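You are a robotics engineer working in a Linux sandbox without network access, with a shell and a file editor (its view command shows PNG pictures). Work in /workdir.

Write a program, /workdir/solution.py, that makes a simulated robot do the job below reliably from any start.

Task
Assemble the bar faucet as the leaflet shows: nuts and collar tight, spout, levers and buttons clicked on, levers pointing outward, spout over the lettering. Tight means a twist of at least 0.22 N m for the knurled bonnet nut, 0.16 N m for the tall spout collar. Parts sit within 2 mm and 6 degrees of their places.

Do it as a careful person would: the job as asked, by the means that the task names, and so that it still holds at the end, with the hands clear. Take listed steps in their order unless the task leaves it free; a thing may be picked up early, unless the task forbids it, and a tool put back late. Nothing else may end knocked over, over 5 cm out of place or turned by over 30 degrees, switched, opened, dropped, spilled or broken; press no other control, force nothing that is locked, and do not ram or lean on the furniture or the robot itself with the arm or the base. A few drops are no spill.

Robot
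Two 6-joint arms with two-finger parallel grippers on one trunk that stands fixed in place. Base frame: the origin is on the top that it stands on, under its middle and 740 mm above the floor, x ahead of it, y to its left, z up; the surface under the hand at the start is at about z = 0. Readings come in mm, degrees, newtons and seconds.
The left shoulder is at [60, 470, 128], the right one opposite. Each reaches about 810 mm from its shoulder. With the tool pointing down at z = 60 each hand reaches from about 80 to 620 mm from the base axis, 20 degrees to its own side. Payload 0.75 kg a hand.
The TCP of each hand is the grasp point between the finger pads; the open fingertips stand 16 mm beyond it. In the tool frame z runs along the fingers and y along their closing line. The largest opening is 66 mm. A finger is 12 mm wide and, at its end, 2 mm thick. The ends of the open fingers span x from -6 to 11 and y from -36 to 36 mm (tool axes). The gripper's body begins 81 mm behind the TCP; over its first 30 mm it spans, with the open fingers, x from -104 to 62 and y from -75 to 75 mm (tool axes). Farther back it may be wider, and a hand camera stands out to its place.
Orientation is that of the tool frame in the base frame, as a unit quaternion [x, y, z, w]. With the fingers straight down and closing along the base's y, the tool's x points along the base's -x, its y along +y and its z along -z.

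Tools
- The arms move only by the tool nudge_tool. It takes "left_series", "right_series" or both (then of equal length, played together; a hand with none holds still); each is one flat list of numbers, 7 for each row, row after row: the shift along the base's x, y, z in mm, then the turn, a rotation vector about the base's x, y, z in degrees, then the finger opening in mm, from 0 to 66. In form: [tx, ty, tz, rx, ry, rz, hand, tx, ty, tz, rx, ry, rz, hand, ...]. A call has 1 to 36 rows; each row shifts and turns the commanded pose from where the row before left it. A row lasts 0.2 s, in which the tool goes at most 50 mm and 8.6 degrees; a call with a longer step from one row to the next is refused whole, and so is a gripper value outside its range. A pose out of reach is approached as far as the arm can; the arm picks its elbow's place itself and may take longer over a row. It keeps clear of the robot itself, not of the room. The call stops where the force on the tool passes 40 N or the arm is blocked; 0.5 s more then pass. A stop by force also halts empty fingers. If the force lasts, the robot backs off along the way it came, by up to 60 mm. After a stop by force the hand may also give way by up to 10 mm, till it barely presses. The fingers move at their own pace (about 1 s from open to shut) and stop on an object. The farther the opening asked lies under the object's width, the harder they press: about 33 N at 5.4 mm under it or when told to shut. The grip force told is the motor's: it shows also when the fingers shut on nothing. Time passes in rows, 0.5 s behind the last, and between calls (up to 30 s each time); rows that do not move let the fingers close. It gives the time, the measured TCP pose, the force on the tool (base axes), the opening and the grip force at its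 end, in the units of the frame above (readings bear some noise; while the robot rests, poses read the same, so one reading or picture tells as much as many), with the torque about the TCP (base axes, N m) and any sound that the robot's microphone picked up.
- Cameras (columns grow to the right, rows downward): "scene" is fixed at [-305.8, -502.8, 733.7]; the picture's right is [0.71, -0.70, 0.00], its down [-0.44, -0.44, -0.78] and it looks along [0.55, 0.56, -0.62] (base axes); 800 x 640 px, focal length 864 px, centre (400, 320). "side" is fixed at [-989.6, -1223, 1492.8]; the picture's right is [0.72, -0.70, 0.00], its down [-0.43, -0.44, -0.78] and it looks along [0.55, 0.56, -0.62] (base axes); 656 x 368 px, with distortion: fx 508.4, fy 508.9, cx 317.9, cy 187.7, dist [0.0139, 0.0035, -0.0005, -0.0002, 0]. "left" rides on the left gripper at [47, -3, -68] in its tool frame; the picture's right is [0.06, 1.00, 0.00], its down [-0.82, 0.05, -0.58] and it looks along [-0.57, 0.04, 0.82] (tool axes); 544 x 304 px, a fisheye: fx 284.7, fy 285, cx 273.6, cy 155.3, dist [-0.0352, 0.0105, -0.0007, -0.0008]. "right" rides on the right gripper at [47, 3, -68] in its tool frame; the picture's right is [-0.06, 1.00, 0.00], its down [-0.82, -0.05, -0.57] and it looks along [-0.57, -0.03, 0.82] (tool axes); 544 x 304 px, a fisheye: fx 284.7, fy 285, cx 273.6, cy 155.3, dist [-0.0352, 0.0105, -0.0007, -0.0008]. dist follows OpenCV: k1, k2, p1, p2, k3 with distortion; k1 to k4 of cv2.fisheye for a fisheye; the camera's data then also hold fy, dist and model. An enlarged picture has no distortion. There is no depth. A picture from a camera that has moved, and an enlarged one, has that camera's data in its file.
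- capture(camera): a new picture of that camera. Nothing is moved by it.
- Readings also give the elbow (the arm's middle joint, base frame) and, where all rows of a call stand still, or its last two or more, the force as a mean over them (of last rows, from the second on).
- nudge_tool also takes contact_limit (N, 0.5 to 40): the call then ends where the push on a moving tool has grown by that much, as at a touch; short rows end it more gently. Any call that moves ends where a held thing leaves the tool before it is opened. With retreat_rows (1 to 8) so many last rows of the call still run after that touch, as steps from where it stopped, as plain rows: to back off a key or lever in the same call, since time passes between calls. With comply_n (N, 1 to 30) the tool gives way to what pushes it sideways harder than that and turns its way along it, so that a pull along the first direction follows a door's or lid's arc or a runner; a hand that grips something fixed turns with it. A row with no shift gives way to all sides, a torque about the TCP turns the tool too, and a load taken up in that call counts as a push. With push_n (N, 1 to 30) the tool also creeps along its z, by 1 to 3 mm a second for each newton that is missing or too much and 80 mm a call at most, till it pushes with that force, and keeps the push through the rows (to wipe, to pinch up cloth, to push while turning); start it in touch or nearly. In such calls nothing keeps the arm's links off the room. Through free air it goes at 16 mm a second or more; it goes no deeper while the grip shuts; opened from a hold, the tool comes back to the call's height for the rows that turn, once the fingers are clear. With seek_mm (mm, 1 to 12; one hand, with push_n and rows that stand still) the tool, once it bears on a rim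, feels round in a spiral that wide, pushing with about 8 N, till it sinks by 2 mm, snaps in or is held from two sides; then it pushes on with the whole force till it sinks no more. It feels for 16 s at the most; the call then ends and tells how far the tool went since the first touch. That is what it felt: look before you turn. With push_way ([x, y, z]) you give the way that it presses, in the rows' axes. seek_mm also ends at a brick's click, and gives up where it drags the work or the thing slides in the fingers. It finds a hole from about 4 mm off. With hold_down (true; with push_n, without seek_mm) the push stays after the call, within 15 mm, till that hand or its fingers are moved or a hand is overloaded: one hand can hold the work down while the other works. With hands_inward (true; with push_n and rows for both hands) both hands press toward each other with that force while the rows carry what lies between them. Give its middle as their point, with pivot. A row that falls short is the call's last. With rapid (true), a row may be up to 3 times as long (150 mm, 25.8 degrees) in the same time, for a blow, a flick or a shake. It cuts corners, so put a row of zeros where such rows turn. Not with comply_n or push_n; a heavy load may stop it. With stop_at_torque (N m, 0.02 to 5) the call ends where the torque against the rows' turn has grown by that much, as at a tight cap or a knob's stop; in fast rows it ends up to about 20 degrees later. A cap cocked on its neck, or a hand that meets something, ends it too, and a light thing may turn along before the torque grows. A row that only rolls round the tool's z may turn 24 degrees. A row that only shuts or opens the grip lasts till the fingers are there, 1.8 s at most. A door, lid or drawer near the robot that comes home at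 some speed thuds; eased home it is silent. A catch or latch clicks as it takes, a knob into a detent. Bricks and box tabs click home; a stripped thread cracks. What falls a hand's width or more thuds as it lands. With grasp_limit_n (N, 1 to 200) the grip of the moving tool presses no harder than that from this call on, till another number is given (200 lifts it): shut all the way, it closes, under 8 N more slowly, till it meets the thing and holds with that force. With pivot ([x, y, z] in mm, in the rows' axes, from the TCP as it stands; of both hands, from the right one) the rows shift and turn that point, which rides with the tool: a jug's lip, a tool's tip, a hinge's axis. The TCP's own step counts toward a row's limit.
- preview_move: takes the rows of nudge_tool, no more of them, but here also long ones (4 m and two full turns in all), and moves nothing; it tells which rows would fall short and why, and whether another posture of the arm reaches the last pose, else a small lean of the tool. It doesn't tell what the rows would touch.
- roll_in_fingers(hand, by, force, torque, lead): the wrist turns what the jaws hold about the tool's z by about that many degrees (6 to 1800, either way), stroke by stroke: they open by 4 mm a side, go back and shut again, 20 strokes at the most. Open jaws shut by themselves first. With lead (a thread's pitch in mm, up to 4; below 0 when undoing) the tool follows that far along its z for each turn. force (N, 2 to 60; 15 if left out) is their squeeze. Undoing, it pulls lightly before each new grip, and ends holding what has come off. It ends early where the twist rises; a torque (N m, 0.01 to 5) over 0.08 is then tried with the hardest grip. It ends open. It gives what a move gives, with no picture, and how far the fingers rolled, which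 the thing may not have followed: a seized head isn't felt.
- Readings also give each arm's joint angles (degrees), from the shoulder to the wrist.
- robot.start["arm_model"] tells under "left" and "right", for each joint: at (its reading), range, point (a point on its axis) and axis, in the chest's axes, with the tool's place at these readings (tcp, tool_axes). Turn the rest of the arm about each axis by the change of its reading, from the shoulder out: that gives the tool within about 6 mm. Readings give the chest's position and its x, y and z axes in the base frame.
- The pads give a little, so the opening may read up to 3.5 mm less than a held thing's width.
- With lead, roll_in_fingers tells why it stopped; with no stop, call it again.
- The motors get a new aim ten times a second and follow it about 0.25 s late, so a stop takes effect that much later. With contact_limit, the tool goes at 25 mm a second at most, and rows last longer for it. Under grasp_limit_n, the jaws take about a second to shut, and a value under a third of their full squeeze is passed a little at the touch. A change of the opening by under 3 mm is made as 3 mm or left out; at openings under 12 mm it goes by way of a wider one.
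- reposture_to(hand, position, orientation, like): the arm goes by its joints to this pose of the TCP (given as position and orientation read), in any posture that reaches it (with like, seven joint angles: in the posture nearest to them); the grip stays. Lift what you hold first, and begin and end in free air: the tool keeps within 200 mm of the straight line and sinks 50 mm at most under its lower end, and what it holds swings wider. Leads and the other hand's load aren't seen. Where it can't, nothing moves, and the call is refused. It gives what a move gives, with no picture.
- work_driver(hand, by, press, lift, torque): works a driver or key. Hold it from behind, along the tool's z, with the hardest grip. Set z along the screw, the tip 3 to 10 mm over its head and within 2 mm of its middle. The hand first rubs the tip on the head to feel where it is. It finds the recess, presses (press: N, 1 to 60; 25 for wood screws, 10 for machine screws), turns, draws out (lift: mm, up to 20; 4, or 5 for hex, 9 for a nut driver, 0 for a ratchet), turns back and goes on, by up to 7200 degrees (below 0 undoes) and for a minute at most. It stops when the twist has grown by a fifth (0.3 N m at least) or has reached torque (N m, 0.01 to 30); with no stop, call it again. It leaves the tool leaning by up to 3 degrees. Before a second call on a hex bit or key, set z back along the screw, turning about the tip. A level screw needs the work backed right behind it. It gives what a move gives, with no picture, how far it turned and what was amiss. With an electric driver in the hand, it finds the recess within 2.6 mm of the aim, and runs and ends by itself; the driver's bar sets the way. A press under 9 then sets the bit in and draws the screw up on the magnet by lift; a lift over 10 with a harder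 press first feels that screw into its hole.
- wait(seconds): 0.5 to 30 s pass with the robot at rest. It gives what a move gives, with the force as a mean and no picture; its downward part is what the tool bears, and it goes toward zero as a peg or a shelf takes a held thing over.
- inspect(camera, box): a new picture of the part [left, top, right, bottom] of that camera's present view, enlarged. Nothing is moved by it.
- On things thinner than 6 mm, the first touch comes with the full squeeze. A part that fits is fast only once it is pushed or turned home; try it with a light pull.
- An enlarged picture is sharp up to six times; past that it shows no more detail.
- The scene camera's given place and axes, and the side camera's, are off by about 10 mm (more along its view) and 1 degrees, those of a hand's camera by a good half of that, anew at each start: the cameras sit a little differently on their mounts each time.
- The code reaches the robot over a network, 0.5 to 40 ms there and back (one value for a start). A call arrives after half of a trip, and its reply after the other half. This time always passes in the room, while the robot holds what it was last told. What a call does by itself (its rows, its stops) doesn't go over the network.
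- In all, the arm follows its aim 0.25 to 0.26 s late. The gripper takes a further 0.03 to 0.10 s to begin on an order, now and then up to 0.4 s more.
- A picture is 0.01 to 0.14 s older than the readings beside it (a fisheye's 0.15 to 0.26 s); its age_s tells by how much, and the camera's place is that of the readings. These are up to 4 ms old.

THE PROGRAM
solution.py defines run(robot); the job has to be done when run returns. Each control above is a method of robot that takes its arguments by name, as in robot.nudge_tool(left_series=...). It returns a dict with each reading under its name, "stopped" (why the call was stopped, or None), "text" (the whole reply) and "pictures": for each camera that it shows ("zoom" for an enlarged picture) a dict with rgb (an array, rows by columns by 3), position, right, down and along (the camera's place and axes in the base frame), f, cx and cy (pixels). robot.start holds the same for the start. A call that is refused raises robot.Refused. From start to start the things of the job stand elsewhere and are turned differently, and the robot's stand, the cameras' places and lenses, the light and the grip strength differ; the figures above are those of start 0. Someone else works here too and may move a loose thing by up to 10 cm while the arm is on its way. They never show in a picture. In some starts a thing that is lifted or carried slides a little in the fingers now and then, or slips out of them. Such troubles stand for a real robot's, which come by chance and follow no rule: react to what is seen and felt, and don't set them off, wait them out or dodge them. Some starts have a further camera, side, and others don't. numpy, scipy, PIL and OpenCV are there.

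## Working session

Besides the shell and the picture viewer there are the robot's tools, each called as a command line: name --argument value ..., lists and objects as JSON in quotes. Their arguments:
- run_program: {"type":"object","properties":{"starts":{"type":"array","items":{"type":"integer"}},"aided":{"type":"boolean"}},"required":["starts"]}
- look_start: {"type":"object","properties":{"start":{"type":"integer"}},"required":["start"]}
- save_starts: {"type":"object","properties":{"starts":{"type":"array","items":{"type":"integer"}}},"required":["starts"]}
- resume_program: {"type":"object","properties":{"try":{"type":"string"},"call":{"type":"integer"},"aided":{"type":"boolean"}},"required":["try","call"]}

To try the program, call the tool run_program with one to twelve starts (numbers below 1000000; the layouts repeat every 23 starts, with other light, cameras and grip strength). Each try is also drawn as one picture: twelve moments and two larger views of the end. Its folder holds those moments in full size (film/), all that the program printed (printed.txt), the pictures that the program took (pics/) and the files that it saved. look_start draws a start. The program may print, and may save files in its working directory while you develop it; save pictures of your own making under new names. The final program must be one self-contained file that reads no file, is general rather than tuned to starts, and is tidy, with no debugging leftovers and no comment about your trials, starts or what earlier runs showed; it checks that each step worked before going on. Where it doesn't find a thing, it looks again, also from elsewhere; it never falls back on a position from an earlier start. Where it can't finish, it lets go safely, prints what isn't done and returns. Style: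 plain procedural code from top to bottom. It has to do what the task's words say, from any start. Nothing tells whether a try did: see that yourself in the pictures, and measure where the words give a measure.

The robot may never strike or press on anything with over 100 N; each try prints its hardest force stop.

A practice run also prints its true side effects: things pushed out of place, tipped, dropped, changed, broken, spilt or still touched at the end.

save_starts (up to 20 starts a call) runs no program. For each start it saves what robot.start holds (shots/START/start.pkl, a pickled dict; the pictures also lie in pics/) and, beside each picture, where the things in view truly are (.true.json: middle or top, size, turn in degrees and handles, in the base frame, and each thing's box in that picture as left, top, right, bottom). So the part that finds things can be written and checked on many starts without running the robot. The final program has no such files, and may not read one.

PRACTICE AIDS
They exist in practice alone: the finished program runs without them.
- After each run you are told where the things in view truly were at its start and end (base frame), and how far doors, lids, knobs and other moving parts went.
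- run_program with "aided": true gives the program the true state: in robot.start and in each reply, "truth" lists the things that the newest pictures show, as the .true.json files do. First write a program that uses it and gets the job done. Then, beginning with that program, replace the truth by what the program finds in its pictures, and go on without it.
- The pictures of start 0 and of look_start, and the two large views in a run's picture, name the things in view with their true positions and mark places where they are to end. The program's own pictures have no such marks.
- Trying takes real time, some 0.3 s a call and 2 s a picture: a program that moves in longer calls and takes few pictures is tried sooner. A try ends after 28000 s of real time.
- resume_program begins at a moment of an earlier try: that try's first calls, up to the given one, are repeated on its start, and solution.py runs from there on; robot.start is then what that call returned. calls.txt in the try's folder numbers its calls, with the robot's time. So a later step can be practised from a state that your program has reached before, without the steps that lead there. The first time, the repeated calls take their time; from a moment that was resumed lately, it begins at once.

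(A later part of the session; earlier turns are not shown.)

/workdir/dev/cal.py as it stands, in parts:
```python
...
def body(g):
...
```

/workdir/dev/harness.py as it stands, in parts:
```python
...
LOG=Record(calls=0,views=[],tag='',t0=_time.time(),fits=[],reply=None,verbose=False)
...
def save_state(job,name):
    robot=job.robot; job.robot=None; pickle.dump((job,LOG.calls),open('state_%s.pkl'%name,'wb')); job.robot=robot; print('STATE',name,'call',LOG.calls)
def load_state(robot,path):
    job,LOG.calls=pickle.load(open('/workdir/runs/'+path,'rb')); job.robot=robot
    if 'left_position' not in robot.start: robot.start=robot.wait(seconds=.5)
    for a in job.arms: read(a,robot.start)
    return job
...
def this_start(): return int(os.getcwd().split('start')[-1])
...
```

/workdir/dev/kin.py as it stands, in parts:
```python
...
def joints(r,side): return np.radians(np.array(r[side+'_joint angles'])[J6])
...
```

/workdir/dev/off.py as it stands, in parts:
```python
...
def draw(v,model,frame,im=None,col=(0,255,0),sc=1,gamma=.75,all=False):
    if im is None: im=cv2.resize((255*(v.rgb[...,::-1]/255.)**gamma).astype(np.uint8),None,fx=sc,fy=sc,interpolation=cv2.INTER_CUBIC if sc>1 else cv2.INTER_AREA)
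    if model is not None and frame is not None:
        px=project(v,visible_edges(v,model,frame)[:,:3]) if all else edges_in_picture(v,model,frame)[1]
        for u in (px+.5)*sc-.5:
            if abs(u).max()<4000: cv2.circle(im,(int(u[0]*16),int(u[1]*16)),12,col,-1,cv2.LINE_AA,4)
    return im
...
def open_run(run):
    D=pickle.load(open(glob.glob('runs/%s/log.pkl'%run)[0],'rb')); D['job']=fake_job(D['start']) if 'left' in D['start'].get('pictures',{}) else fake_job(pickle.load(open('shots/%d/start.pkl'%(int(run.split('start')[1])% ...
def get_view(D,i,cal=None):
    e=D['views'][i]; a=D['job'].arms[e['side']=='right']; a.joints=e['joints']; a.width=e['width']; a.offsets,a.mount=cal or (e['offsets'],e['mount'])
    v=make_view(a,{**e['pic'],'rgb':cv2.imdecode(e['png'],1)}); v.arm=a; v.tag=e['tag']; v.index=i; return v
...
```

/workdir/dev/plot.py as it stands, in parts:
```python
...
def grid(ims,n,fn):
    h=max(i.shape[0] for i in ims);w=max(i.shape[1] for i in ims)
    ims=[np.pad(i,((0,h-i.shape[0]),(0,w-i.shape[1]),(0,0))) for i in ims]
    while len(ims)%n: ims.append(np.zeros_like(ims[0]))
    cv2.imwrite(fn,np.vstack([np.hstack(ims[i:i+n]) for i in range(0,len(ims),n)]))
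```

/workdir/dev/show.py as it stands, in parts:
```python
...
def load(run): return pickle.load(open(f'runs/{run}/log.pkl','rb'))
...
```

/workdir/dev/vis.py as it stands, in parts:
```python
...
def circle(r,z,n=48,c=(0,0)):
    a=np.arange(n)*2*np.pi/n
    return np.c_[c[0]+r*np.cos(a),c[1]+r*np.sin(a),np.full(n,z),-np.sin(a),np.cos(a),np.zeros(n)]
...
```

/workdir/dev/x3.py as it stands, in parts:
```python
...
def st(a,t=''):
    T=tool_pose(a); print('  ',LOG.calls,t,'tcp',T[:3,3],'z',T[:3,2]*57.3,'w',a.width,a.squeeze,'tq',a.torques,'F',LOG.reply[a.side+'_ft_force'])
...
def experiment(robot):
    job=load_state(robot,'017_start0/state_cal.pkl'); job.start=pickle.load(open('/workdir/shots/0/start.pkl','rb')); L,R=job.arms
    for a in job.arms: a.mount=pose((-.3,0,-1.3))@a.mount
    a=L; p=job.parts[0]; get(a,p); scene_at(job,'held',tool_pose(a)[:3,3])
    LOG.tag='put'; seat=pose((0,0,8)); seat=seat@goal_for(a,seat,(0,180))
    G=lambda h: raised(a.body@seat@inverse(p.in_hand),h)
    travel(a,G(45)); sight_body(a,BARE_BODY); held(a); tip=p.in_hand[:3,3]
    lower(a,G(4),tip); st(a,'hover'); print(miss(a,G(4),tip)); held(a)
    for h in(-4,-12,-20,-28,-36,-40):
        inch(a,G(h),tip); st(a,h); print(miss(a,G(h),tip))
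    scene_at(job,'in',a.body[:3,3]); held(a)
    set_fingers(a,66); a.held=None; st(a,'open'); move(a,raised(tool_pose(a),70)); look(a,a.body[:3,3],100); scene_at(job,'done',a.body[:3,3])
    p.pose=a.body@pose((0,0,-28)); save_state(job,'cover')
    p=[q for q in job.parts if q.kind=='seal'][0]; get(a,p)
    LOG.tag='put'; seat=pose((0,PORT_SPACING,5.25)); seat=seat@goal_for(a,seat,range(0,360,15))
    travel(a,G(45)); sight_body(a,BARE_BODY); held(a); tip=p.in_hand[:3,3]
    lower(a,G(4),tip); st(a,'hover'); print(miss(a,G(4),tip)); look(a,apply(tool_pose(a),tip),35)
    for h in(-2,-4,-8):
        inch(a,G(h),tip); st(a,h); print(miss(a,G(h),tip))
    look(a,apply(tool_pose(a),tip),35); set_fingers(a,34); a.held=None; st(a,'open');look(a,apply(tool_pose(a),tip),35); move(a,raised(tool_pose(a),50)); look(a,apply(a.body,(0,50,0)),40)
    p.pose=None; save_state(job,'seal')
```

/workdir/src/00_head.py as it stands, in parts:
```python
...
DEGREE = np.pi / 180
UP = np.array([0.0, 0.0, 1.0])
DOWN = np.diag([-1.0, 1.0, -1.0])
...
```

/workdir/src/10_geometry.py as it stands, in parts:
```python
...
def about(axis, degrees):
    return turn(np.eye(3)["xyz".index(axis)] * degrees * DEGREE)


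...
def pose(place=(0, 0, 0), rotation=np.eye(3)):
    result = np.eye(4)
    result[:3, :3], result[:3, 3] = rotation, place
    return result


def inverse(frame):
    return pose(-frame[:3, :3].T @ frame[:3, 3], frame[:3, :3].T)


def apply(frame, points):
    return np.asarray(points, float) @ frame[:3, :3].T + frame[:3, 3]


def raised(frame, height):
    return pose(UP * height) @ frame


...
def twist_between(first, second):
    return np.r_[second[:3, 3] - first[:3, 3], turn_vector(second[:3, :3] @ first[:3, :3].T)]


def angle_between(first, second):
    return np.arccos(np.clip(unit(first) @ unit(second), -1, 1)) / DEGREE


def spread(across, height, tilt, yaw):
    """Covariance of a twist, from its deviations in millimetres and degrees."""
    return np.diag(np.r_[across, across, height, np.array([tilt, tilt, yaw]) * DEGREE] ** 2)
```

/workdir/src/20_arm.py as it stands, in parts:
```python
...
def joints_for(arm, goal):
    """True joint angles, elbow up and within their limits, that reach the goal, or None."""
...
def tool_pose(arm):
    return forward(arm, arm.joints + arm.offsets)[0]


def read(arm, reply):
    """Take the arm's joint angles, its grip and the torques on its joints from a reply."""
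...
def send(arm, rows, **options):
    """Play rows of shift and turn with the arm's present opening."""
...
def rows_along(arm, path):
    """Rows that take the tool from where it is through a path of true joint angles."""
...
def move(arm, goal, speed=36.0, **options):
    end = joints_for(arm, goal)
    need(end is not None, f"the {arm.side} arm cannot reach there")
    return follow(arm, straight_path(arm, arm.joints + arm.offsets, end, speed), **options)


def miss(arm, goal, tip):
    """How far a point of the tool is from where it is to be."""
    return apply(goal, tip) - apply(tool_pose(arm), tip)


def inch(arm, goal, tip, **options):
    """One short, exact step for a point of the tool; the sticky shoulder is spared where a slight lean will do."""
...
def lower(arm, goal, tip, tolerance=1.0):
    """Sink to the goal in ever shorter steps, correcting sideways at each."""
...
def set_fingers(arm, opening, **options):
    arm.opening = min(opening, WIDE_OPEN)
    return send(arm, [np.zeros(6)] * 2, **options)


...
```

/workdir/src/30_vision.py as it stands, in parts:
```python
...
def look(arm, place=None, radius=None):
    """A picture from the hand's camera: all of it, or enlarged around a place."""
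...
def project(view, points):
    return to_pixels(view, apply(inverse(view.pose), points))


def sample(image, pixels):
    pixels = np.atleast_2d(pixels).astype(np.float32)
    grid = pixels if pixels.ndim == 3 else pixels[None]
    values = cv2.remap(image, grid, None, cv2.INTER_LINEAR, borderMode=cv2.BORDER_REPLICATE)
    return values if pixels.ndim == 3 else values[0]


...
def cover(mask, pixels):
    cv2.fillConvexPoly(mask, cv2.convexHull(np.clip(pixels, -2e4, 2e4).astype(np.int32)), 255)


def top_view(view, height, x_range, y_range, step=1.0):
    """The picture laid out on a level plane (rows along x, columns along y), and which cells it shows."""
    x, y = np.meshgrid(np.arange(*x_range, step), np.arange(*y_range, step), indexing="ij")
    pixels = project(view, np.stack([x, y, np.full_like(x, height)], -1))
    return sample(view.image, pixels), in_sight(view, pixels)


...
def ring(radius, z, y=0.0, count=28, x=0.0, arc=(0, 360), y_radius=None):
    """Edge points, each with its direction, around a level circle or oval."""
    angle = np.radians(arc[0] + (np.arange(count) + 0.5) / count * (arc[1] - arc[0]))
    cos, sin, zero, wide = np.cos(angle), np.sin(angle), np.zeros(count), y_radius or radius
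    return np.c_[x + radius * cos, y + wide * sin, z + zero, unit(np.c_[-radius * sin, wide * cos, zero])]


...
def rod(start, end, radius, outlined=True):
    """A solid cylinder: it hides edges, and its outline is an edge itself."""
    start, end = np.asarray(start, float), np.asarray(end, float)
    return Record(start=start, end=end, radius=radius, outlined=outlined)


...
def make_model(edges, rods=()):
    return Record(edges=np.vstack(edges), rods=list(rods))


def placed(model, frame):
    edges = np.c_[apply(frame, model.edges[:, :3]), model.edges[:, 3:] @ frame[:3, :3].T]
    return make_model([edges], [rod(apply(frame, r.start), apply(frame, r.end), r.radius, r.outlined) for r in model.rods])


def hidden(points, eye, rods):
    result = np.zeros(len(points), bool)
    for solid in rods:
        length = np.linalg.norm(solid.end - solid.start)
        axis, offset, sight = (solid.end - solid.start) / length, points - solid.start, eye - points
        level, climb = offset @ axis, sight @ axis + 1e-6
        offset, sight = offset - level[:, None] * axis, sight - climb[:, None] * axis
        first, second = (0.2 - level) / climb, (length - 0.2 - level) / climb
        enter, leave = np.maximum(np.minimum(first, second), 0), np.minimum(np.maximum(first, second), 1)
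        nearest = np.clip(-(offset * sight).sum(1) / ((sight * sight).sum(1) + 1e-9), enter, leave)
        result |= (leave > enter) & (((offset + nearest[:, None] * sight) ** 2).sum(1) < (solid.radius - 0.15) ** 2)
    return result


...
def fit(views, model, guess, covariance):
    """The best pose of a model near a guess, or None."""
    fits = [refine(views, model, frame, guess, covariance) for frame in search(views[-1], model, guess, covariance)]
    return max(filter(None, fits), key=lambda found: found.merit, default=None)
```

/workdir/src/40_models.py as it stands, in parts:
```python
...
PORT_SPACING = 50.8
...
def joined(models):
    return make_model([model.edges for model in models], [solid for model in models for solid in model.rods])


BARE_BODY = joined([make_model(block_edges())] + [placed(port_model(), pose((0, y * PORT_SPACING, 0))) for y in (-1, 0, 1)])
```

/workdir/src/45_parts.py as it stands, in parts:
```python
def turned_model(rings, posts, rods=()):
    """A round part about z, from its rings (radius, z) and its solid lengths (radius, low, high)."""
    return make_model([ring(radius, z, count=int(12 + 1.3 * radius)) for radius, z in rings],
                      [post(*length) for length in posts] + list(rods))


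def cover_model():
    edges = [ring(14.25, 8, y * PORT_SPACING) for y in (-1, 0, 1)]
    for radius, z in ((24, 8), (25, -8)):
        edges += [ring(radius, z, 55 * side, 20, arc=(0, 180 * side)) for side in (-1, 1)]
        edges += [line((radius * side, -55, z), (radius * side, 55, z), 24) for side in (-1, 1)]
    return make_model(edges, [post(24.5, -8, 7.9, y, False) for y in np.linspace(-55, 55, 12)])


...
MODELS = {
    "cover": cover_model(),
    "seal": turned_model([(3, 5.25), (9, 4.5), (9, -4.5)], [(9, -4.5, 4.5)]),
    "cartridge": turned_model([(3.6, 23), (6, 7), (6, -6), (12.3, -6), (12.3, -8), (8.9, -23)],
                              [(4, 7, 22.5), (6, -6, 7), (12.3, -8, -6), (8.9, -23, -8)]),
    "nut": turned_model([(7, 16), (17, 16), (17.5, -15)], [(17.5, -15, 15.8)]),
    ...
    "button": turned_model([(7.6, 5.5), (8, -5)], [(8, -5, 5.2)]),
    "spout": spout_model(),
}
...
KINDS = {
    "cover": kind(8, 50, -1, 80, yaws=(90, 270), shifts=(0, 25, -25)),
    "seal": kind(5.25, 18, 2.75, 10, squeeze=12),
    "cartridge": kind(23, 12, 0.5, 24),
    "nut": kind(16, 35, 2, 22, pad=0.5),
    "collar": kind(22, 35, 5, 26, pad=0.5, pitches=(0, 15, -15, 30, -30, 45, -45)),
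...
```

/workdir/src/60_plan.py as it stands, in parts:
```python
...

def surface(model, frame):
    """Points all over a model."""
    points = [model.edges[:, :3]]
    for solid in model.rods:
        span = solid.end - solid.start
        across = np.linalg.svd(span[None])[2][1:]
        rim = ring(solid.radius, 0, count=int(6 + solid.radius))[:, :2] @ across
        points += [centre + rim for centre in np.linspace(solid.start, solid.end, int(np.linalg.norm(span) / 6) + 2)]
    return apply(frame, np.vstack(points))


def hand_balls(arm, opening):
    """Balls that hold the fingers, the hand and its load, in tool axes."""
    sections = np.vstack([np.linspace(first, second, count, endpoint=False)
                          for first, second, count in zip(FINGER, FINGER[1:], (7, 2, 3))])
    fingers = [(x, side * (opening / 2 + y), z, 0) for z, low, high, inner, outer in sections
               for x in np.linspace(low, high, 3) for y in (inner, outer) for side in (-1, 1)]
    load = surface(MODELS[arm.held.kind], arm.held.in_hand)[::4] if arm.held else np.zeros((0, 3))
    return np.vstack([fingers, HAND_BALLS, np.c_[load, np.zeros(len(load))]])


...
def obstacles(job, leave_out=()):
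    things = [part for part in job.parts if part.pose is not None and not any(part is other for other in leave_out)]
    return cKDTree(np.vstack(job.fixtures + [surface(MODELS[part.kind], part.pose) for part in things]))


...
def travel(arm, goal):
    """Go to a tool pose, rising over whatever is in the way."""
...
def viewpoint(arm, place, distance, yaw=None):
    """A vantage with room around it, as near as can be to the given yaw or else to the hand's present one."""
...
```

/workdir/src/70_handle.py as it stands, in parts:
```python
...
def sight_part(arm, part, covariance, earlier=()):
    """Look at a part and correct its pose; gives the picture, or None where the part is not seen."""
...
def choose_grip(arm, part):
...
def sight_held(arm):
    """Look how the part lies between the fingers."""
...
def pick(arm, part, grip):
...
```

View /workdir/m0.png

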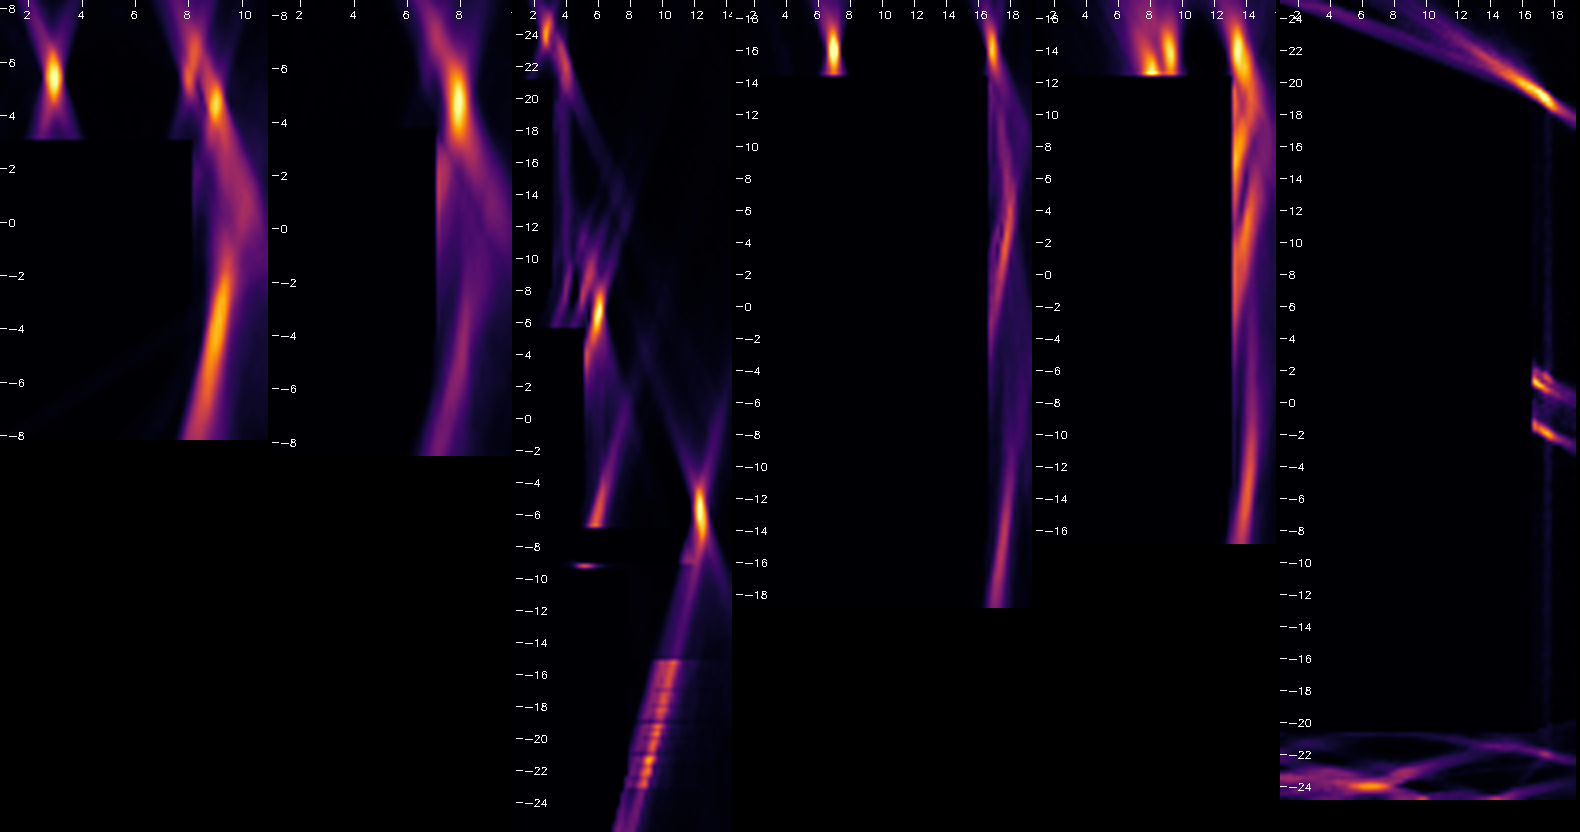

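```bash
cd /workdir; cat > dev/c6.py <<'E'
exec(open('dev/off.py').read())
def rect(v,T,xr,yr,k):  # plane z=0 of T; columns along y, rows along x
    x,y=np.meshgrid(np.arange(*xr,1/k),np.arange(*yr,1/k),indexing='ij'); im=sample(v.rgb,project(v,apply(T,np.stack([x,y,0*x],-1))))[...,::-1].copy()
    for a in range(int(xr[0]//10*10),int(xr[1]),10):
        for b in range(int(yr[0]//10*10),int(yr[1]),10): cv2.circle(im,(int((b-yr[0])*k),int((a-xr[0])*k)),2 if a==0 or b==0 else 1,(0,0,255) if a==0 or b==0 else (0,255,0),-1)
    return im
ims=[]
for r in('017_start0','017_start1'):
    D=open_run(r); p=D['extra'][0]
    for k,e in enumerate(D['views']):
        if e['tag']=='cover0':
            v=get_view(D,k); f=fit([v],MODELS['cover'],p.pose,spread(9,.1,.1,3)); ims.append(rect(v,f.pose@pose((0,0,8)),(-35,35),(-88,88),4.5))
grid(ims,2,'m1.png'); ims=[]
for r in('017_start0','017_start1'):
    D=open_run(r); p=D['extra'][-1]
    for k,e in enumerate(D['views']):
        if e['tag'].startswith('spout'):
            v=get_view(D,k); f=fit([v],MODELS['spout'],p.pose,spread(9,.5,2,3)); print(f.score,f.pose[:3,3],f.pose[:3,2]); ims.append(cv2.resize(draw(v,MODELS['spout'],f.pose)[60:420,90:450],(396,396)))
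grid(ims,4,'m2.png'); cv2.imwrite('m0.png',np.vstack([cv2.imread('m1.png')[:,:1584],cv2.imread('m2.png')]))
E
rm m0.png; python dev/c6.py
```

```text
0.4296053086056632 [ 374.87 -297.16   53.94] [-0.05 -0.03  1.  ]
0.40310204592273774 [ 375.52 -297.46   53.95] [-0.08 -0.01  1.  ]
0.3934903116785003 [ 413.61 -304.61   53.97] [ 0. -0.  1.]
0.44886514441809927 [ 414.91 -303.68   53.83] [-0.07 -0.    1.  ]
```

View /workdir/m0.png

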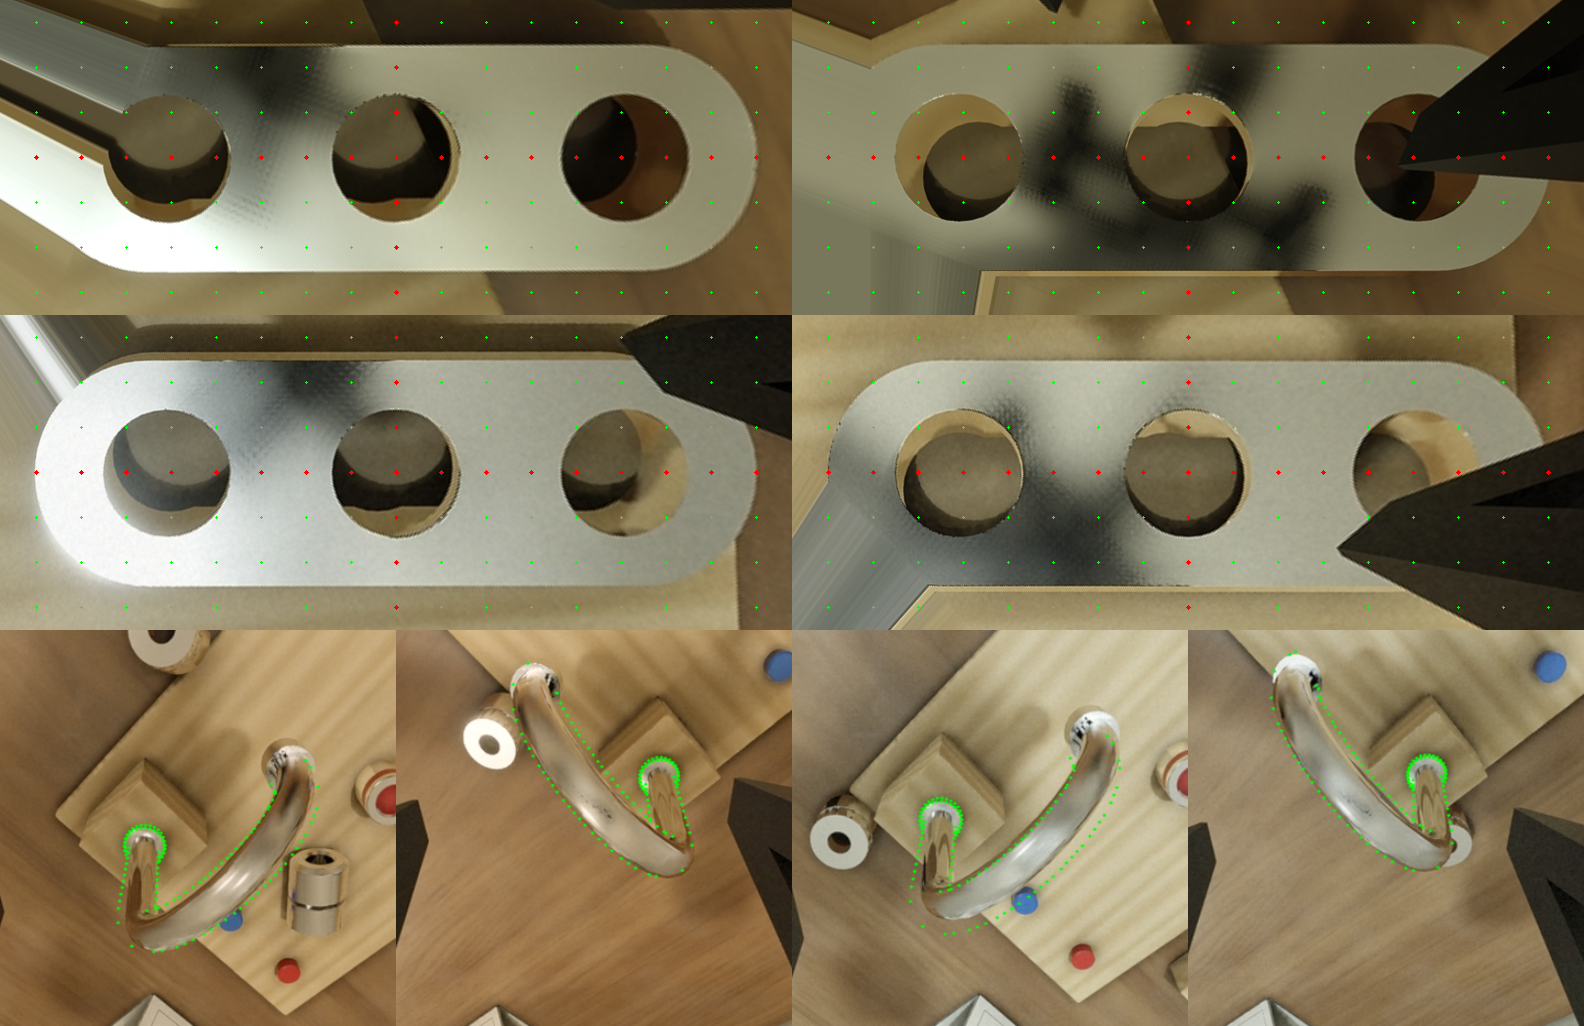

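```bash
cd /workdir; python - <<'E'
p='src/45_parts.py'; s=open(p).read()
s=s.replace("ring(14.25, 8,","ring(14.1, 8,").replace("for radius, z in ((24, 8), (25, -8)):","for radius, z in ((25, 8), (25, -8)):")
a=s.index('    "seal": turned'); b=s.index('    "spout": spout_model')
s=s[:a]+'''    "seal": turned_model([(3, 5.3), (8.05, 5.3), (9, 4.3), (9, -4.3)], [(9, -4.3, 4.3), (8, 4, 5.3, 0, False)]),
    "cartridge": turned_model([(2.8, 23), (4, 21.3), (6, 5.5), (6, -7), (12.5, -7), (12.5, -9), (9, -22)],
                              [(4, 7, 21.3), (6, -7, 5.5), (12.5, -9, -7), (9, -22, -9)]),
    "nut": turned_model([(7, 16), (16.95, 16), (17.6, 3.5), (17.5, -15.5)], [(17.5, -15.5, 3.5), (17, 3.5, 16, 0, False)]),
    "collar": turned_model([(8.5, 22), (14.5, 22), (17.5, 19), (17.5, 1.2), (17.5, -2), (17.5, -21.5)],
                           [(17.5, -21.5, 19), (14.5, 18, 22, 0, False)]),
    "lever": turned_model([(8.1, 12.8), (9.25, 14), (13.5, 14), (14, 3), (14, -13.5)], [(14, -13.5, 13.3)],
                          [rod((13, 0, 5), (63, 0, 5), 5)]),
    "button": turned_model([(8, 4.7), (8, -4.7)], [(8, -4.7, 4.7)]),
'''+s[b:]
open(p,'w').write(s)
s=open('dev/x3.py').read()
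s=s.replace("    for h in(-4,-12,-20,-28,-36,-40):\n        inch(a,G(h),tip); st(a,h); print(miss(a,G(h),tip))",
'''    for h in(-4,-14,-26,-36):
        inch(a,G(h),tip); st(a,h); print(miss(a,G(h),tip))
    for j,d in((1,1.5),(1,1.5),(2,.6),(2,.6),(2,-1.2),(0,.5),(0,-1),(0,.5),(3,1),(3,-2),(3,1),(4,.6),(4,-1.2),(4,.6),(5,1),(5,-2),(5,1),(1,-3)):
        q=a.joints.copy(); t=a.torques.copy(); send(a,rows_along(a,[q+a.offsets+np.eye(6)[j]*d*DEGREE])+[np.zeros(6)]*2)
        print(j,d,'dq',np.degrees(a.joints-q),'dt',a.torques-t,'K %.2f'%((a.torques-t)[j]/(d-np.degrees(a.joints-q)[j])))''')
open('dev/x3.py','w').write(s)
E
./mk dev/x3.py
```

```text
(no output)
```

resume_program --try "017_start0" --call 49

```text
start 0: the program ran to its end; ended at 141 s after 81 calls; force stops 0; side effects: none; picture: runs/019_start0/film.png
truly, at the start (base frame, mm): brass tap body middle [248.0, 7.0, 36.0], turned -88.0 degrees; chrome deck cover middle [385.0, 316.0, 18.0], turned 154.0 degrees; seat seal middle [196.0, 168.0, 15.0], turned 162.0 degrees; seat seal middle [324.0, 412.0, 5.0], turned 70.0 degrees; seat seal middle [429.0, 202.0, 5.0], turned 35.0 degrees; valve cartridge middle [263.0, 320.0, 33.0], turned -92.0 degrees; valve cartridge middle [151.0, -26.0, 23.0], turned 173.0 degrees; knurled bonnet nut middle [394.0, 91.0, 16.0], turned -113.0 degrees; knurled bonnet nut middle [290.0, -369.0, 21.0], turned 11.0 degrees; tall spout collar middle [325.0, -207.0, 28.0], turned 54.0 degrees; red banded lever middle [260.0, -202.0, 24.0], turned -90.0 degrees; blue banded lever middle [193.0, -230.0, 24.0], turned -5.0 degrees; index button middle [380.0, -165.0, 16.0], turned -90.0 degrees; index button middle [380.0, -225.0, 16.0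], turned -90.0 degrees; gooseneck spout middle [325.0, -310.0, 100.0], turned -90.0 degrees; spout parts board middle [285.0, -240.0, 27.0], turned -90.0 degrees
truly, at the end (base frame, mm): brass tap body middle [248.0, 7.0, 36.0], turned -88.0 degrees; chrome deck cover middle [249.0, 7.0, 44.0], turned 92.0 degrees; seat seal middle [246.0, 57.0, 51.0], turned 153.0 degrees; seat seal middle [324.0, 412.0, 5.0], turned 70.0 degrees; seat seal middle [429.0, 202.0, 5.0], turned 35.0 degrees; valve cartridge middle [263.0, 320.0, 33.0], turned -92.0 degrees; valve cartridge middle [151.0, -26.0, 23.0], turned 173.0 degrees; knurled bonnet nut middle [394.0, 91.0, 16.0], turned -113.0 degrees; knurled bonnet nut middle [290.0, -369.0, 21.0], turned 11.0 degrees; tall spout collar middle [325.0, -207.0, 28.0], turned 54.0 degrees; red banded lever middle [260.0, -202.0, 24.0], turned -90.0 degrees; blue banded lever middle [193.0, -230.0, 24.0], turned -5.0 degrees; index button middle [380.0, -165.0, 16.0], turned -90.0 degrees; index button middle [380.0, -225.0, 16.0], turned -90.0 degrees; gooseneck spout middle [325.0, -310.0, 100.0], turned -90.0 degrees; valve parts board middle [272.0, 274.0, 5.0], turned -92.0 degrees
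0.07 -0.3 ] dt [ 1.63  0.72 -0.77 -0.23  0.55 -0.13] K -1.96
0 0.5 dq [ 0.    0.01 -0.01  0.   -0.01  0.  ] dt [-0.54 -1.45 -1.46  0.43  0.16  0.08] K -1.09
3 1 dq [-0.01  0.02 -0.04 -0.    0.01  0.  ] dt [-0.98  1.03  1.76 -0.35 -0.5  -0.08] K -0.35
3 -2 dq [ 0.28  0.03 -0.   -0.71 -0.02  0.4 ] dt [0.75 0.19 0.18 0.62 0.07 0.21] K -0.48
3 1 dq [-0.05  0.03 -0.01  0.12 -0.03 -0.1 ] dt [-0.52 -0.44 -0.47 -0.61  0.15 -0.16] K -0.69
4 0.6 dq [0. 0. 0. 0. 0. 0.] dt [-0.04  1.58 -0.59  0.15 -0.26  0.02] K -0.44
4 -1.2 dq [-0.01  0.01 -0.02 -0.   -0.02  0.  ] dt [ 0.65 -2.71  0.6  -0.03  0.26 -0.  ] K -0.22
4 0.6 dq [-0.03 -0.01  0.04  0.09 -0.06 -0.1 ] dt [-0.33  1.33 -1.52 -0.04  0.25 -0.03] K 0.39
5 1 dq [0. 0. 0. 0. 0. 0.] dt [ 0.07 -0.48  0.53 -0.1  -0.3  -0.27] K -0.27
5 -2 dq [0. 0. 0. 0. 0. 0.] dt [-0.36  0.86  0.97  0.42 -0.47  0.54] K -0.27
5 1 dq [-0.06  0.   -0.    0.12 -0.   -0.  ] dt [ 0.48  0.38 -0.85 -0.41  0.68 -0.25] K -0.25
1 -3 dq [-0.   -0.07  0.1  -0.   -0.12  0.  ] dt [-0.41 10.68  4.73  0.03 -0.18 -0.02] K -3.64
   held True 0.53 [ 3.23 -0.21  9.08] axis [  0.14  -0.94 -57.29] moved [ 0.36 -0.03 -1.2 ]
   98 open tcp [244.39   0.99  54.79] z [ -0.73   0.27 -57.29] w 66.0 0.2 tq [ 0.02  0.32 -0.66  0.11  0.34  0.03] F [2.2, -5.8, 1.6]
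STATE cover call 101
seat seal [-4.25 -3.57  1.01]
   114 picked tcp [194.84 163.04  77.02] z [ -0.04   0.15 -57.3 ] w 16.8 10.0 tq [-0.02  3.16  2.23 -0.03 -0.44 -0.01] F [0.3, -0.4, -10.5]
   held True 0.66 [ 2.89 -0.25 12.98] axis [  0.24  -0.14 -57.3 ] moved [-0.13 -0.25  0.22]
   body 0.64 242 [ 0.37 -0.73 -0.02 -0.01 -0.01 -0.02]
   held True 0.61 [ 2.83 -0.25 13.08] axis [  0.31  -0.06 -57.3 ] moved [-0.06 -0.    0.1 ]
   121 hover tcp [243.97  51.67  96.72] z [ -0.08  -0.05 -57.3 ] w 16.8 9.9 tq [ 0.37 -1.9  -1.81 -0.03  0.44  0.04] F [0.8, -4.1, 6.6]
[-0.5  -0.38 -1.11]
   123 -2 tcp [244.3   51.16  90.59] z [  0.09  -0.14 -57.3 ] w 16.8 9.5 tq [-0.5  -2.02 -2.06  0.05  0.43 -0.01] F [3.0, -4.1, 7.1]
[-0.86  0.15 -0.98]
   124 -4 tcp [243.2   51.27  89.61] z [  0.03  -0.   -57.3 ] w 16.8 9.5 tq [ 0.01 -4.57 -2.07  0.01 -0.02 -0.04] F [-1.6, 3.8, 8.5]
[ 0.26  0.01 -2.  ]
   125 -8 tcp [243.1   51.67  88.7 ] z [  0.06  -0.08 -57.3 ] w 16.8 10.3 tq [ 0.86 -3.67 -4.04 -0.1   0.66 -0.01] F [2.4, -10.2, 13.1]
[ 0.34 -0.38 -5.1 ]
   127 open tcp [243.    51.87  88.91] z [  0.04  -0.02 -57.3 ] w 33.8 0.1 tq [-0.25 -0.42  0.74 -0.03 -0.42  0.01] F [-1.9, 5.7, -2.1]
STATE seal call 130
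calls 130 real 75 cpu 3
```

```bash
cd /workdir; head -36 runs/019_start0/printed.txt
```

```text
chrome deck cover [-2.74 -3.5   1.94]
   64 picked tcp [385.48 312.41  76.54] z [ -0.21  -0.37 -57.3 ] w 49.1 32.4 tq [ 0.13  3.8   2.57 -0.07 -0.44 -0.03] F [0.2, -0.4, -11.6]
   held True 0.81 [ 2.91 -0.21 10.17] axis [  0.4   -0.26 -57.3 ] moved [ 0.28 -0.21 -0.1 ]
   body 0.29 265 [ 0.57 -0.69  1.39 -0.1  -0.02  0.02]
   held True 0.75 [ 2.86 -0.19 10.29] axis [  0.4   -0.36 -57.3 ] moved [-0.04  0.01  0.12]
   72 hover tcp [244.55   1.17  94.  ] z [ -0.46   0.71 -57.29] w 49.1 32.2 tq [ 0.17 -0.22 -1.29  0.08  0.41 -0.01] F [2.9, -8.3, 4.1]
[-0.43 -0.28  1.63]
   held True 0.76 [ 2.87 -0.18 10.28] axis [  0.4   -0.39 -57.3 ] moved [ 0.01  0.01 -0.01]
   74 -4 tcp [244.28   0.96  87.68] z [ -0.34   0.36 -57.3 ] w 49.1 33.0 tq [ 0.15 -0.65 -1.62  0.09  0.45  0.06] F [3.0, -8.8, 5.1]
[-0.21 -0.01 -0.04]
   75 -14 tcp [244.21   1.75  80.55] z [ -0.17   0.2  -57.3 ] w 49.1 32.4 tq [-0.19 -0.76 -1.44  0.09  0.43  0.05] F [3.0, -6.9, 4.6]
[-0.17 -0.77 -2.9 ]
   76 -26 tcp [243.96   1.33  68.36] z [ -0.24   0.11 -57.3 ] w 49.1 32.9 tq [ 0.3  -1.5  -1.36 -0.12  0.42  0.  ] F [1.0, -4.2, 5.0]
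[ 0.1  -0.33 -2.7 ]
   77 -36 tcp [243.9    1.81  56.34] z [ -0.22   0.06 -57.3 ] w 49.1 32.6 tq [ 0.15 -2.56 -2.17 -0.1   0.68 -0.01] F [2.0, -5.9, 8.0]
[ 0.15 -0.81 -0.69]
1 1.5 dq [-0.12  0.19 -0.28  0.29  0.32 -0.2 ] dt [ 0.13 -7.5   0.01 -0.16 -1.19  0.06] K -5.74
1 1.5 dq [-0.    0.24 -0.38 -0.    0.4  -0.1 ] dt [ 0.31 -4.85 -3.92  0.01  1.06 -0.04] K -3.84
2 0.6 dq [ 0.    0.02 -0.03  0.    0.01 -0.  ] dt [-0.67 -0.32 -0.36  0.18 -0.51 -0.01] K -0.57
2 0.6 dq [-0.01  0.    0.05  0.1  -0.04  0.  ] dt [ 0.32 -0.73 -3.29 -0.08  0.58  0.02] K -6.01
2 -1.2 dq [-0.01  0.06 -0.08 -0.    0.09  0.  ] dt [-0.17  0.66  5.44  0.18 -1.    0.01] K -4.87
0 0.5 dq [ 0.    0.03 -0.05  0.    0.03 -0.  ] dt [-0.33  0.79 -1.13 -0.15  0.43  0.09] K -0.66
0 -1 dq [-0.17  0.    0.04  0.41 -0.07 -0.3 ] dt [ 1.63  0.72 -0.77 -0.23  0.55 -0.13] K -1.96
0 0.5 dq [ 0.    0.01 -0.01  0.   -0.01  0.  ] dt [-0.54 -1.45 -1.46  0.43  0.16  0.08] K -1.09
3 1 dq [-0.01  0.02 -0.04 -0.    0.01  0.  ] dt [-0.98  1.03  1.76 -0.35 -0.5  -0.08] K -0.35
3 -2 dq [ 0.28  0.03 -0.   -0.71 -0.02  0.4 ] dt [0.75 0.19 0.18 0.62 0.07 0.21] K -0.48
3 1 dq [-0.05  0.03 -0.01  0.12 -0.03 -0.1 ] dt [-0.52 -0.44 -0.47 -0.61  0.15 -0.16] K -0.69
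4 0.6 dq [0. 0. 0. 0. 0. 0.] dt [-0.04  1.58 -0.59  0.15 -0.26  0.02] K -0.44
4 -1.2 dq [-0.01  0.01 -0.02 -0.   -0.02  0.  ] dt [ 0.65 -2.71  0.6  -0.03  0.26 -0.  ] K -0.22
4 0.6 dq [-0.03 -0.01  0.04  0.09 -0.06 -0.1 ] dt [-0.33  1.33 -1.52 -0.04  0.25 -0.03] K 0.39
5 1 dq [0. 0. 0. 0. 0. 0.] dt [ 0.07 -0.48  0.53 -0.1  -0.3  -0.27] K -0.27
5 -2 dq [0. 0. 0. 0. 0. 0.] dt [-0.36  0.86  0.97  0.42 -0.47  0.54] K -0.27
5 1 dq [-0.06  0.   -0.    0.12 -0.   -0.  ] dt [ 0.48  0.38 -0.85 -0.41  0.68 -0.25] K -0.25
1 -3 dq [-0.   -0.07  0.1  -0.   -0.12  0.  ] dt [-0.41 10.68  4.73  0.03 -0.18 -0.02] K -3.64
   held True 0.53 [ 3.23 -0.21  9.08] axis [  0.14  -0.94 -57.29] moved [ 0.36 -0.03 -1.2 ]
   98 open tcp [244.39   0.99  54.79] z [ -0.73   0.27 -57.29] w 66.0 0.2 tq [ 0.02  0.32 -0.66  0.11  0.34  0.03] F [2.2, -5.8, 1.6]
```

```bash
cd /workdir; python - <<'E'
p='src/30_vision.py'; s=open(p).read()
s=s.replace('''def top_view(''','''def mask_out(view, model, frame):
    for solid in model.rods:
        cover(view.mask, project(view, surface([], [rod(solid.start, solid.end, solid.radius + 2)], frame)))


def top_view(''')
s=s.replace('''def hidden(''','''def surface(edges, rods, frame):
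    """Points all over a model's edges and rods."""
    points = [np.reshape(edges, (-1, 6))[:, :3]]
    for solid in rods:
        span = solid.end - solid.start
        rim = ring(solid.radius, 0, count=int(6 + solid.radius))[:, :2] @ np.linalg.svd(span[None])[2][1:]
        points += [centre + rim for centre in np.linspace(solid.start, solid.end, int(np.linalg.norm(span) / 6) + 2)]
    return apply(frame, np.vstack(points))


def hidden(''')
s=s.replace("surface([], [rod(solid.start, solid.end, solid.radius + 2)], frame)","surface(make_model([np.zeros((0, 6))], [rod(solid.start, solid.end, solid.radius + 2)]), frame)")
s=s.replace('def surface(edges, rods, frame):','def surface(model, frame):').replace("points = [np.reshape(edges, (-1, 6))[:, :3]]\n    for solid in rods:","points = [model.edges[:, :3]]\n    for solid in model.rods:")
open(p,'w').write(s)
p='src/60_plan.py'; s=open(p).read()
s=s[:s.index("def surface(")]+s[s.index("def hand_balls("):]
open(p,'w').write(s)
E
cat > dev/xlib.py <<'E'
def park(a): a.opening=66; travel(a,pose((260,260*a.outward,260),DOWN))
def st(a,t=''):
    T=tool_pose(a); extra=''
    if a.held is not None: P=inverse(a.body)@T@a.held.in_hand; extra='part %s tilt %.1f'%(P[:3,3],angle_between(P[:3,2],UP))
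    print('  ',LOG.calls,t,extra or T[:3,3],'w',a.width,'tq',a.torques.round(1),'Fz',LOG.reply[a.side+'_ft_force'][2])
def held(a):
    b=a.held.in_hand.copy(); ok=sight_held(a); c=a.held.in_hand; print('   held',ok,round(LOG.fits[-1]['found'].score,2),c[:3,3],'axis',(c[:3,2]*57.3).round(1),'moved',(c[:3,3]-b[:3,3]).round(1))
def assembly(job): return joined([BARE_BODY]+[placed(MODELS[p.kind],p.seat) for p in job.parts if getattr(p,'seat',None) is not None and p.kind!='seal'])
def sight_body(a,cov=None):
    v=look(a,apply(a.body,(0,0,-10)),120)
    if a.held: mask_out(v,MODELS[a.held.kind],v.tool@a.held.in_hand)
    f=fit([v],assembly(a.job),a.body,spread(2,1,.2,1) if cov is None else cov)
    print('   body',round(f.score,2),f.count,(twist_between(a.body,f.pose)*[1,1,1,57,57,57]).round(1)); a.body=f.pose
def get(a,p,cov=None):
    LOG.tag='get '+p.kind; a.opening=66
    travel(a,viewpoint(a,p.pose[:3,3],170)); t=p.pose.copy(); sight_part(a,p,spread(9,2,1,4) if cov is None else cov); print(p.name,p.pose[:3,3]-t[:3,3])
    pick(a,p,choose_grip(a,p)); held(a); LOG.tag='put '+p.kind
def aim(a,y,z,yaws=range(0,360,15)):
    tree,hand=obstacles(a.job),hand_balls(a,a.width); ch=[]; p=a.held
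    for w in yaws:
        j=joints_for(a,a.body@pose((0,y,z+30),about('z',w))@inverse(p.in_hand))
        if j is not None: ch.append((abs(j[5]),w))
    w=min(ch)[1]; p.turned=about('z',w)
    return lambda h: a.body@pose((0,y,h),p.turned)@inverse(p.in_hand)
def over(a,y,mouth,yaws=range(0,360,15),high=35):
    G=aim(a,y,mouth+high-30,yaws); travel(a,G(mouth+high)); sight_body(a); held(a); p=a.held; tip=apply(p.in_hand,(0,0,-KINDS[p.kind].half))
    lower(a,G(mouth+4),tip,.8); st(a,'hover'); return G,tip
def let_go(a,y,z,up=50,more=14):
    p=a.held; set_fingers(a,a.width+more); a.held=None; p.seat=pose((0,y,z),p.turned); p.pose=a.body@p.seat; move(a,raised(tool_pose(a),up),20)
def resume(robot,path):
    job=load_state(robot,path); job.start=pickle.load(open('/workdir/shots/%d/start.pkl'%(this_start()%23),'rb')); return job,*job.arms
def of(job,k): return [p for p in job.parts if p.kind==k]
S=PORT_SPACING; Z=np.zeros(6)
E
cat > dev/x4.py <<'E'
def experiment(robot):
    job,L,R=resume(robot,'019_start0/state_seal.pkl'); job.parts[0].seat=pose((0,0,-28)); a=L
    for p,y in zip(of(job,'seal')[1:],(0,-S)):
        get(a,p); G,tip=over(a,y,5.25); inch(a,G(2),tip); st(a); let_go(a,y,-21); look(a,apply(a.body,(0,y,0)),40)
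    for a,p,y in zip((L,R),of(job,'cartridge'),(S,-S)):
        if a is R: park(L)
        get(a,p); G,tip=over(a,y,23)
        for h in(18,10,6): inch(a,G(h),tip); st(a,h)
        send(a,[Z]*10,push_n=12); st(a,'push'); held(a)
        let_go(a,y,9); sight_body(a); look(a,apply(a.body,(0,y,10)),40)
    park(R); save_state(job,'cart')
E
./mk "dev/xlib.py dev/x4.py"; cat > tr <<'E'
#!/bin/bash
cd /workdir; d=$(ls -d runs/* | tail -1); cat $d/printed.txt | head -${1:-200}
E
chmod +x tr
```

```text
(no output)
```

resume_program --try "019_start0" --call 130

```text
start 0: the program ran to its end; ended at 177 s after 27 calls; force stops 1, the hardest at 40 N; side effects: none; picture: runs/020_start0/film.png
truly, at the start (base frame, mm): brass tap body middle [248.0, 7.0, 36.0], turned -88.0 degrees; chrome deck cover middle [385.0, 316.0, 18.0], turned 154.0 degrees; seat seal middle [196.0, 168.0, 15.0], turned 162.0 degrees; seat seal middle [324.0, 412.0, 5.0], turned 70.0 degrees; seat seal middle [429.0, 202.0, 5.0], turned 35.0 degrees; valve cartridge middle [263.0, 320.0, 33.0], turned -92.0 degrees; valve cartridge middle [151.0, -26.0, 23.0], turned 173.0 degrees; knurled bonnet nut middle [394.0, 91.0, 16.0], turned -113.0 degrees; knurled bonnet nut middle [290.0, -369.0, 21.0], turned 11.0 degrees; tall spout collar middle [325.0, -207.0, 28.0], turned 54.0 degrees; red banded lever middle [260.0, -202.0, 24.0], turned -90.0 degrees; blue banded lever middle [193.0, -230.0, 24.0], turned -5.0 degrees; index button middle [380.0, -165.0, 16.0], turned -90.0 degrees; index button middle [380.0, -225.0, 16.0], turned -90.0 degrees; gooseneck spout middle [325.0, -310.0, 100.0], turned -90.0 degrees; spout parts board middle [285.0, -240.0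, 27.0], turned -90.0 degrees
truly, at the end (base frame, mm): brass tap body middle [248.0, 7.0, 36.0], turned -88.0 degrees; chrome deck cover middle [249.0, 7.0, 44.0], turned 92.0 degrees; seat seal middle [196.0, 168.0, 15.0], turned 162.0 degrees; seat seal middle [249.0, 7.0, 51.0], turned 18.0 degrees; seat seal middle [467.0, 243.0, 5.0], turned 39.0 degrees; valve cartridge middle [263.0, 320.0, 33.0], turned -92.0 degrees; valve cartridge middle [151.0, -26.0, 23.0], turned 173.0 degrees; knurled bonnet nut middle [394.0, 91.0, 16.0], turned -113.0 degrees; knurled bonnet nut middle [290.0, -369.0, 21.0], turned 11.0 degrees; tall spout collar middle [325.0, -207.0, 28.0], turned 54.0 degrees; red banded lever middle [260.0, -202.0, 24.0], turned -90.0 degrees; blue banded lever middle [193.0, -230.0, 24.0], turned -5.0 degrees; index button middle [380.0, -165.0, 16.0], turned -90.0 degrees; index button middle [380.0, -225.0, 16.0], turned -90.0 degrees; gooseneck spout middle [325.0, -310.0, 100.0], turned -90.0 degrees; valve parts board middle [272.0, 274.0, 5.0], turned -92.0 degrees
seat seal [-2.2  -3.04  1.16]
   held True 0.55 [ 2.06 -0.34 15.99] axis [  0.8   0.2 -57.3] moved [-1.  -0.3  0.9]
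   body 0.65 258 [-0.2  0.9  0.4  0.1 -0.1  0. ]
   held True 0.53 [ 2.03 -0.36 16.13] axis [  0.6   0.3 -57.3] moved [-0.  -0.   0.1]
   149 hover part [ 0.04 -0.14  7.68] tilt 1.3 w 16.8 tq [ 0.4 -1.4 -1.6  0.1  0.4  0. ] Fz 5.8
   150  part [-0.74  0.54 -0.12] tilt 1.2 w 17.0 tq [ 0.4 -1.9 -1.8  0.1  0.5  0. ] Fz 6.5
seat seal [-3.67 -3.89  1.1 ]
Traceback (most recent call last):
  File "solution.py", line 996, in run
    try: (globals().get('experiment') or _run)(_spy(robot))
         ~~~~~~~~~~~~~~~~~~~~~~~~~~~~~~~~~~~~~^^^^^^^^^^^^^
  File "solution.py", line 1060, in experiment
    get(a,p); G,tip=over(a,y,5.25); inch(a,G(2),tip); st(a); let_go(a,y,-21); look(a,apply(a.body,(0,y,0)),40)
    ~~~^^^^^
  File "solution.py", line 1040, in get
    pick(a,p,choose_grip(a,p)); held(a); LOG.tag='put '+p.kind
    ~~~~^^^^^^^^^^^^^^^^^^^^^^
  File "solution.py", line 945, in pick
    need(first, "lost")
    ~~~~^^^^^^^^^^^^^^^
  File "solution.py", line 22, in need
    raise RuntimeError(complaint)
RuntimeError: lost

calls 157 real 75 cpu 3
```

```bash
cd /workdir; wc -l runs/019_start0/calls.txt runs/020_start0/calls.txt; sed -n '47,53p;105,116p;128,131p' runs/019_start0/calls.txt | paste -sd' '; echo; sed -n '47,53p;105,116p;128,133p' runs/020_start0/calls.txt | paste -sd' '; ls runs/020_start0/film
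```

```text
 130 runs/019_start0/calls.txt
 157 runs/020_start0/calls.txt
 287 total
47 56.1 s nudge_tool 48 56.2 s inspect 49 59.5 s nudge_tool 50 62.1 s nudge_tool 51 62.1 s inspect 52 64.1 s nudge_tool 53 64.1 s inspect 105 117.5 s inspect 106 119.2 s nudge_tool 107 120.3 s nudge_tool 108 121.2 s nudge_tool 109 121.2 s inspect 110 122.5 s nudge_tool 111 123.4 s nudge_tool 112 124.3 s nudge_tool 113 126.8 s nudge_tool 114 128.4 s nudge_tool 115 128.4 s inspect 116 130.7 s nudge_tool 128 140.0 s inspect 129 141.2 s nudge_tool 130 141.2 s inspect

47 56.1 s nudge_tool 48 56.2 s inspect 49 59.5 s nudge_tool 50 62.1 s nudge_tool 51 62.1 s inspect 52 64.1 s nudge_tool 53 64.1 s inspect 105 117.1 s inspect 106 118.8 s nudge_tool 107 119.9 s nudge_tool 108 120.8 s nudge_tool 109 120.8 s inspect 110 122.1 s nudge_tool 111 123.0 s nudge_tool 112 123.9 s nudge_tool 113 127.0 s nudge_tool 114 128.6 s nudge_tool 115 128.6 s inspect 116 130.9 s nudge_tool 128 140.6 s inspect 129 141.7 s nudge_tool 130 141.8 s inspect 131 145.8 s nudge_tool 132 145.8 s inspect 133 149.5 s nudge_tool
00_56s.png
01_68s.png
02_73s.png
03_85s.png
04_96s.png
05_101s.png
06_115s.png
07_121s.png
08_136s.png
09_154s.png
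10_164s.png
11_177s.png
```

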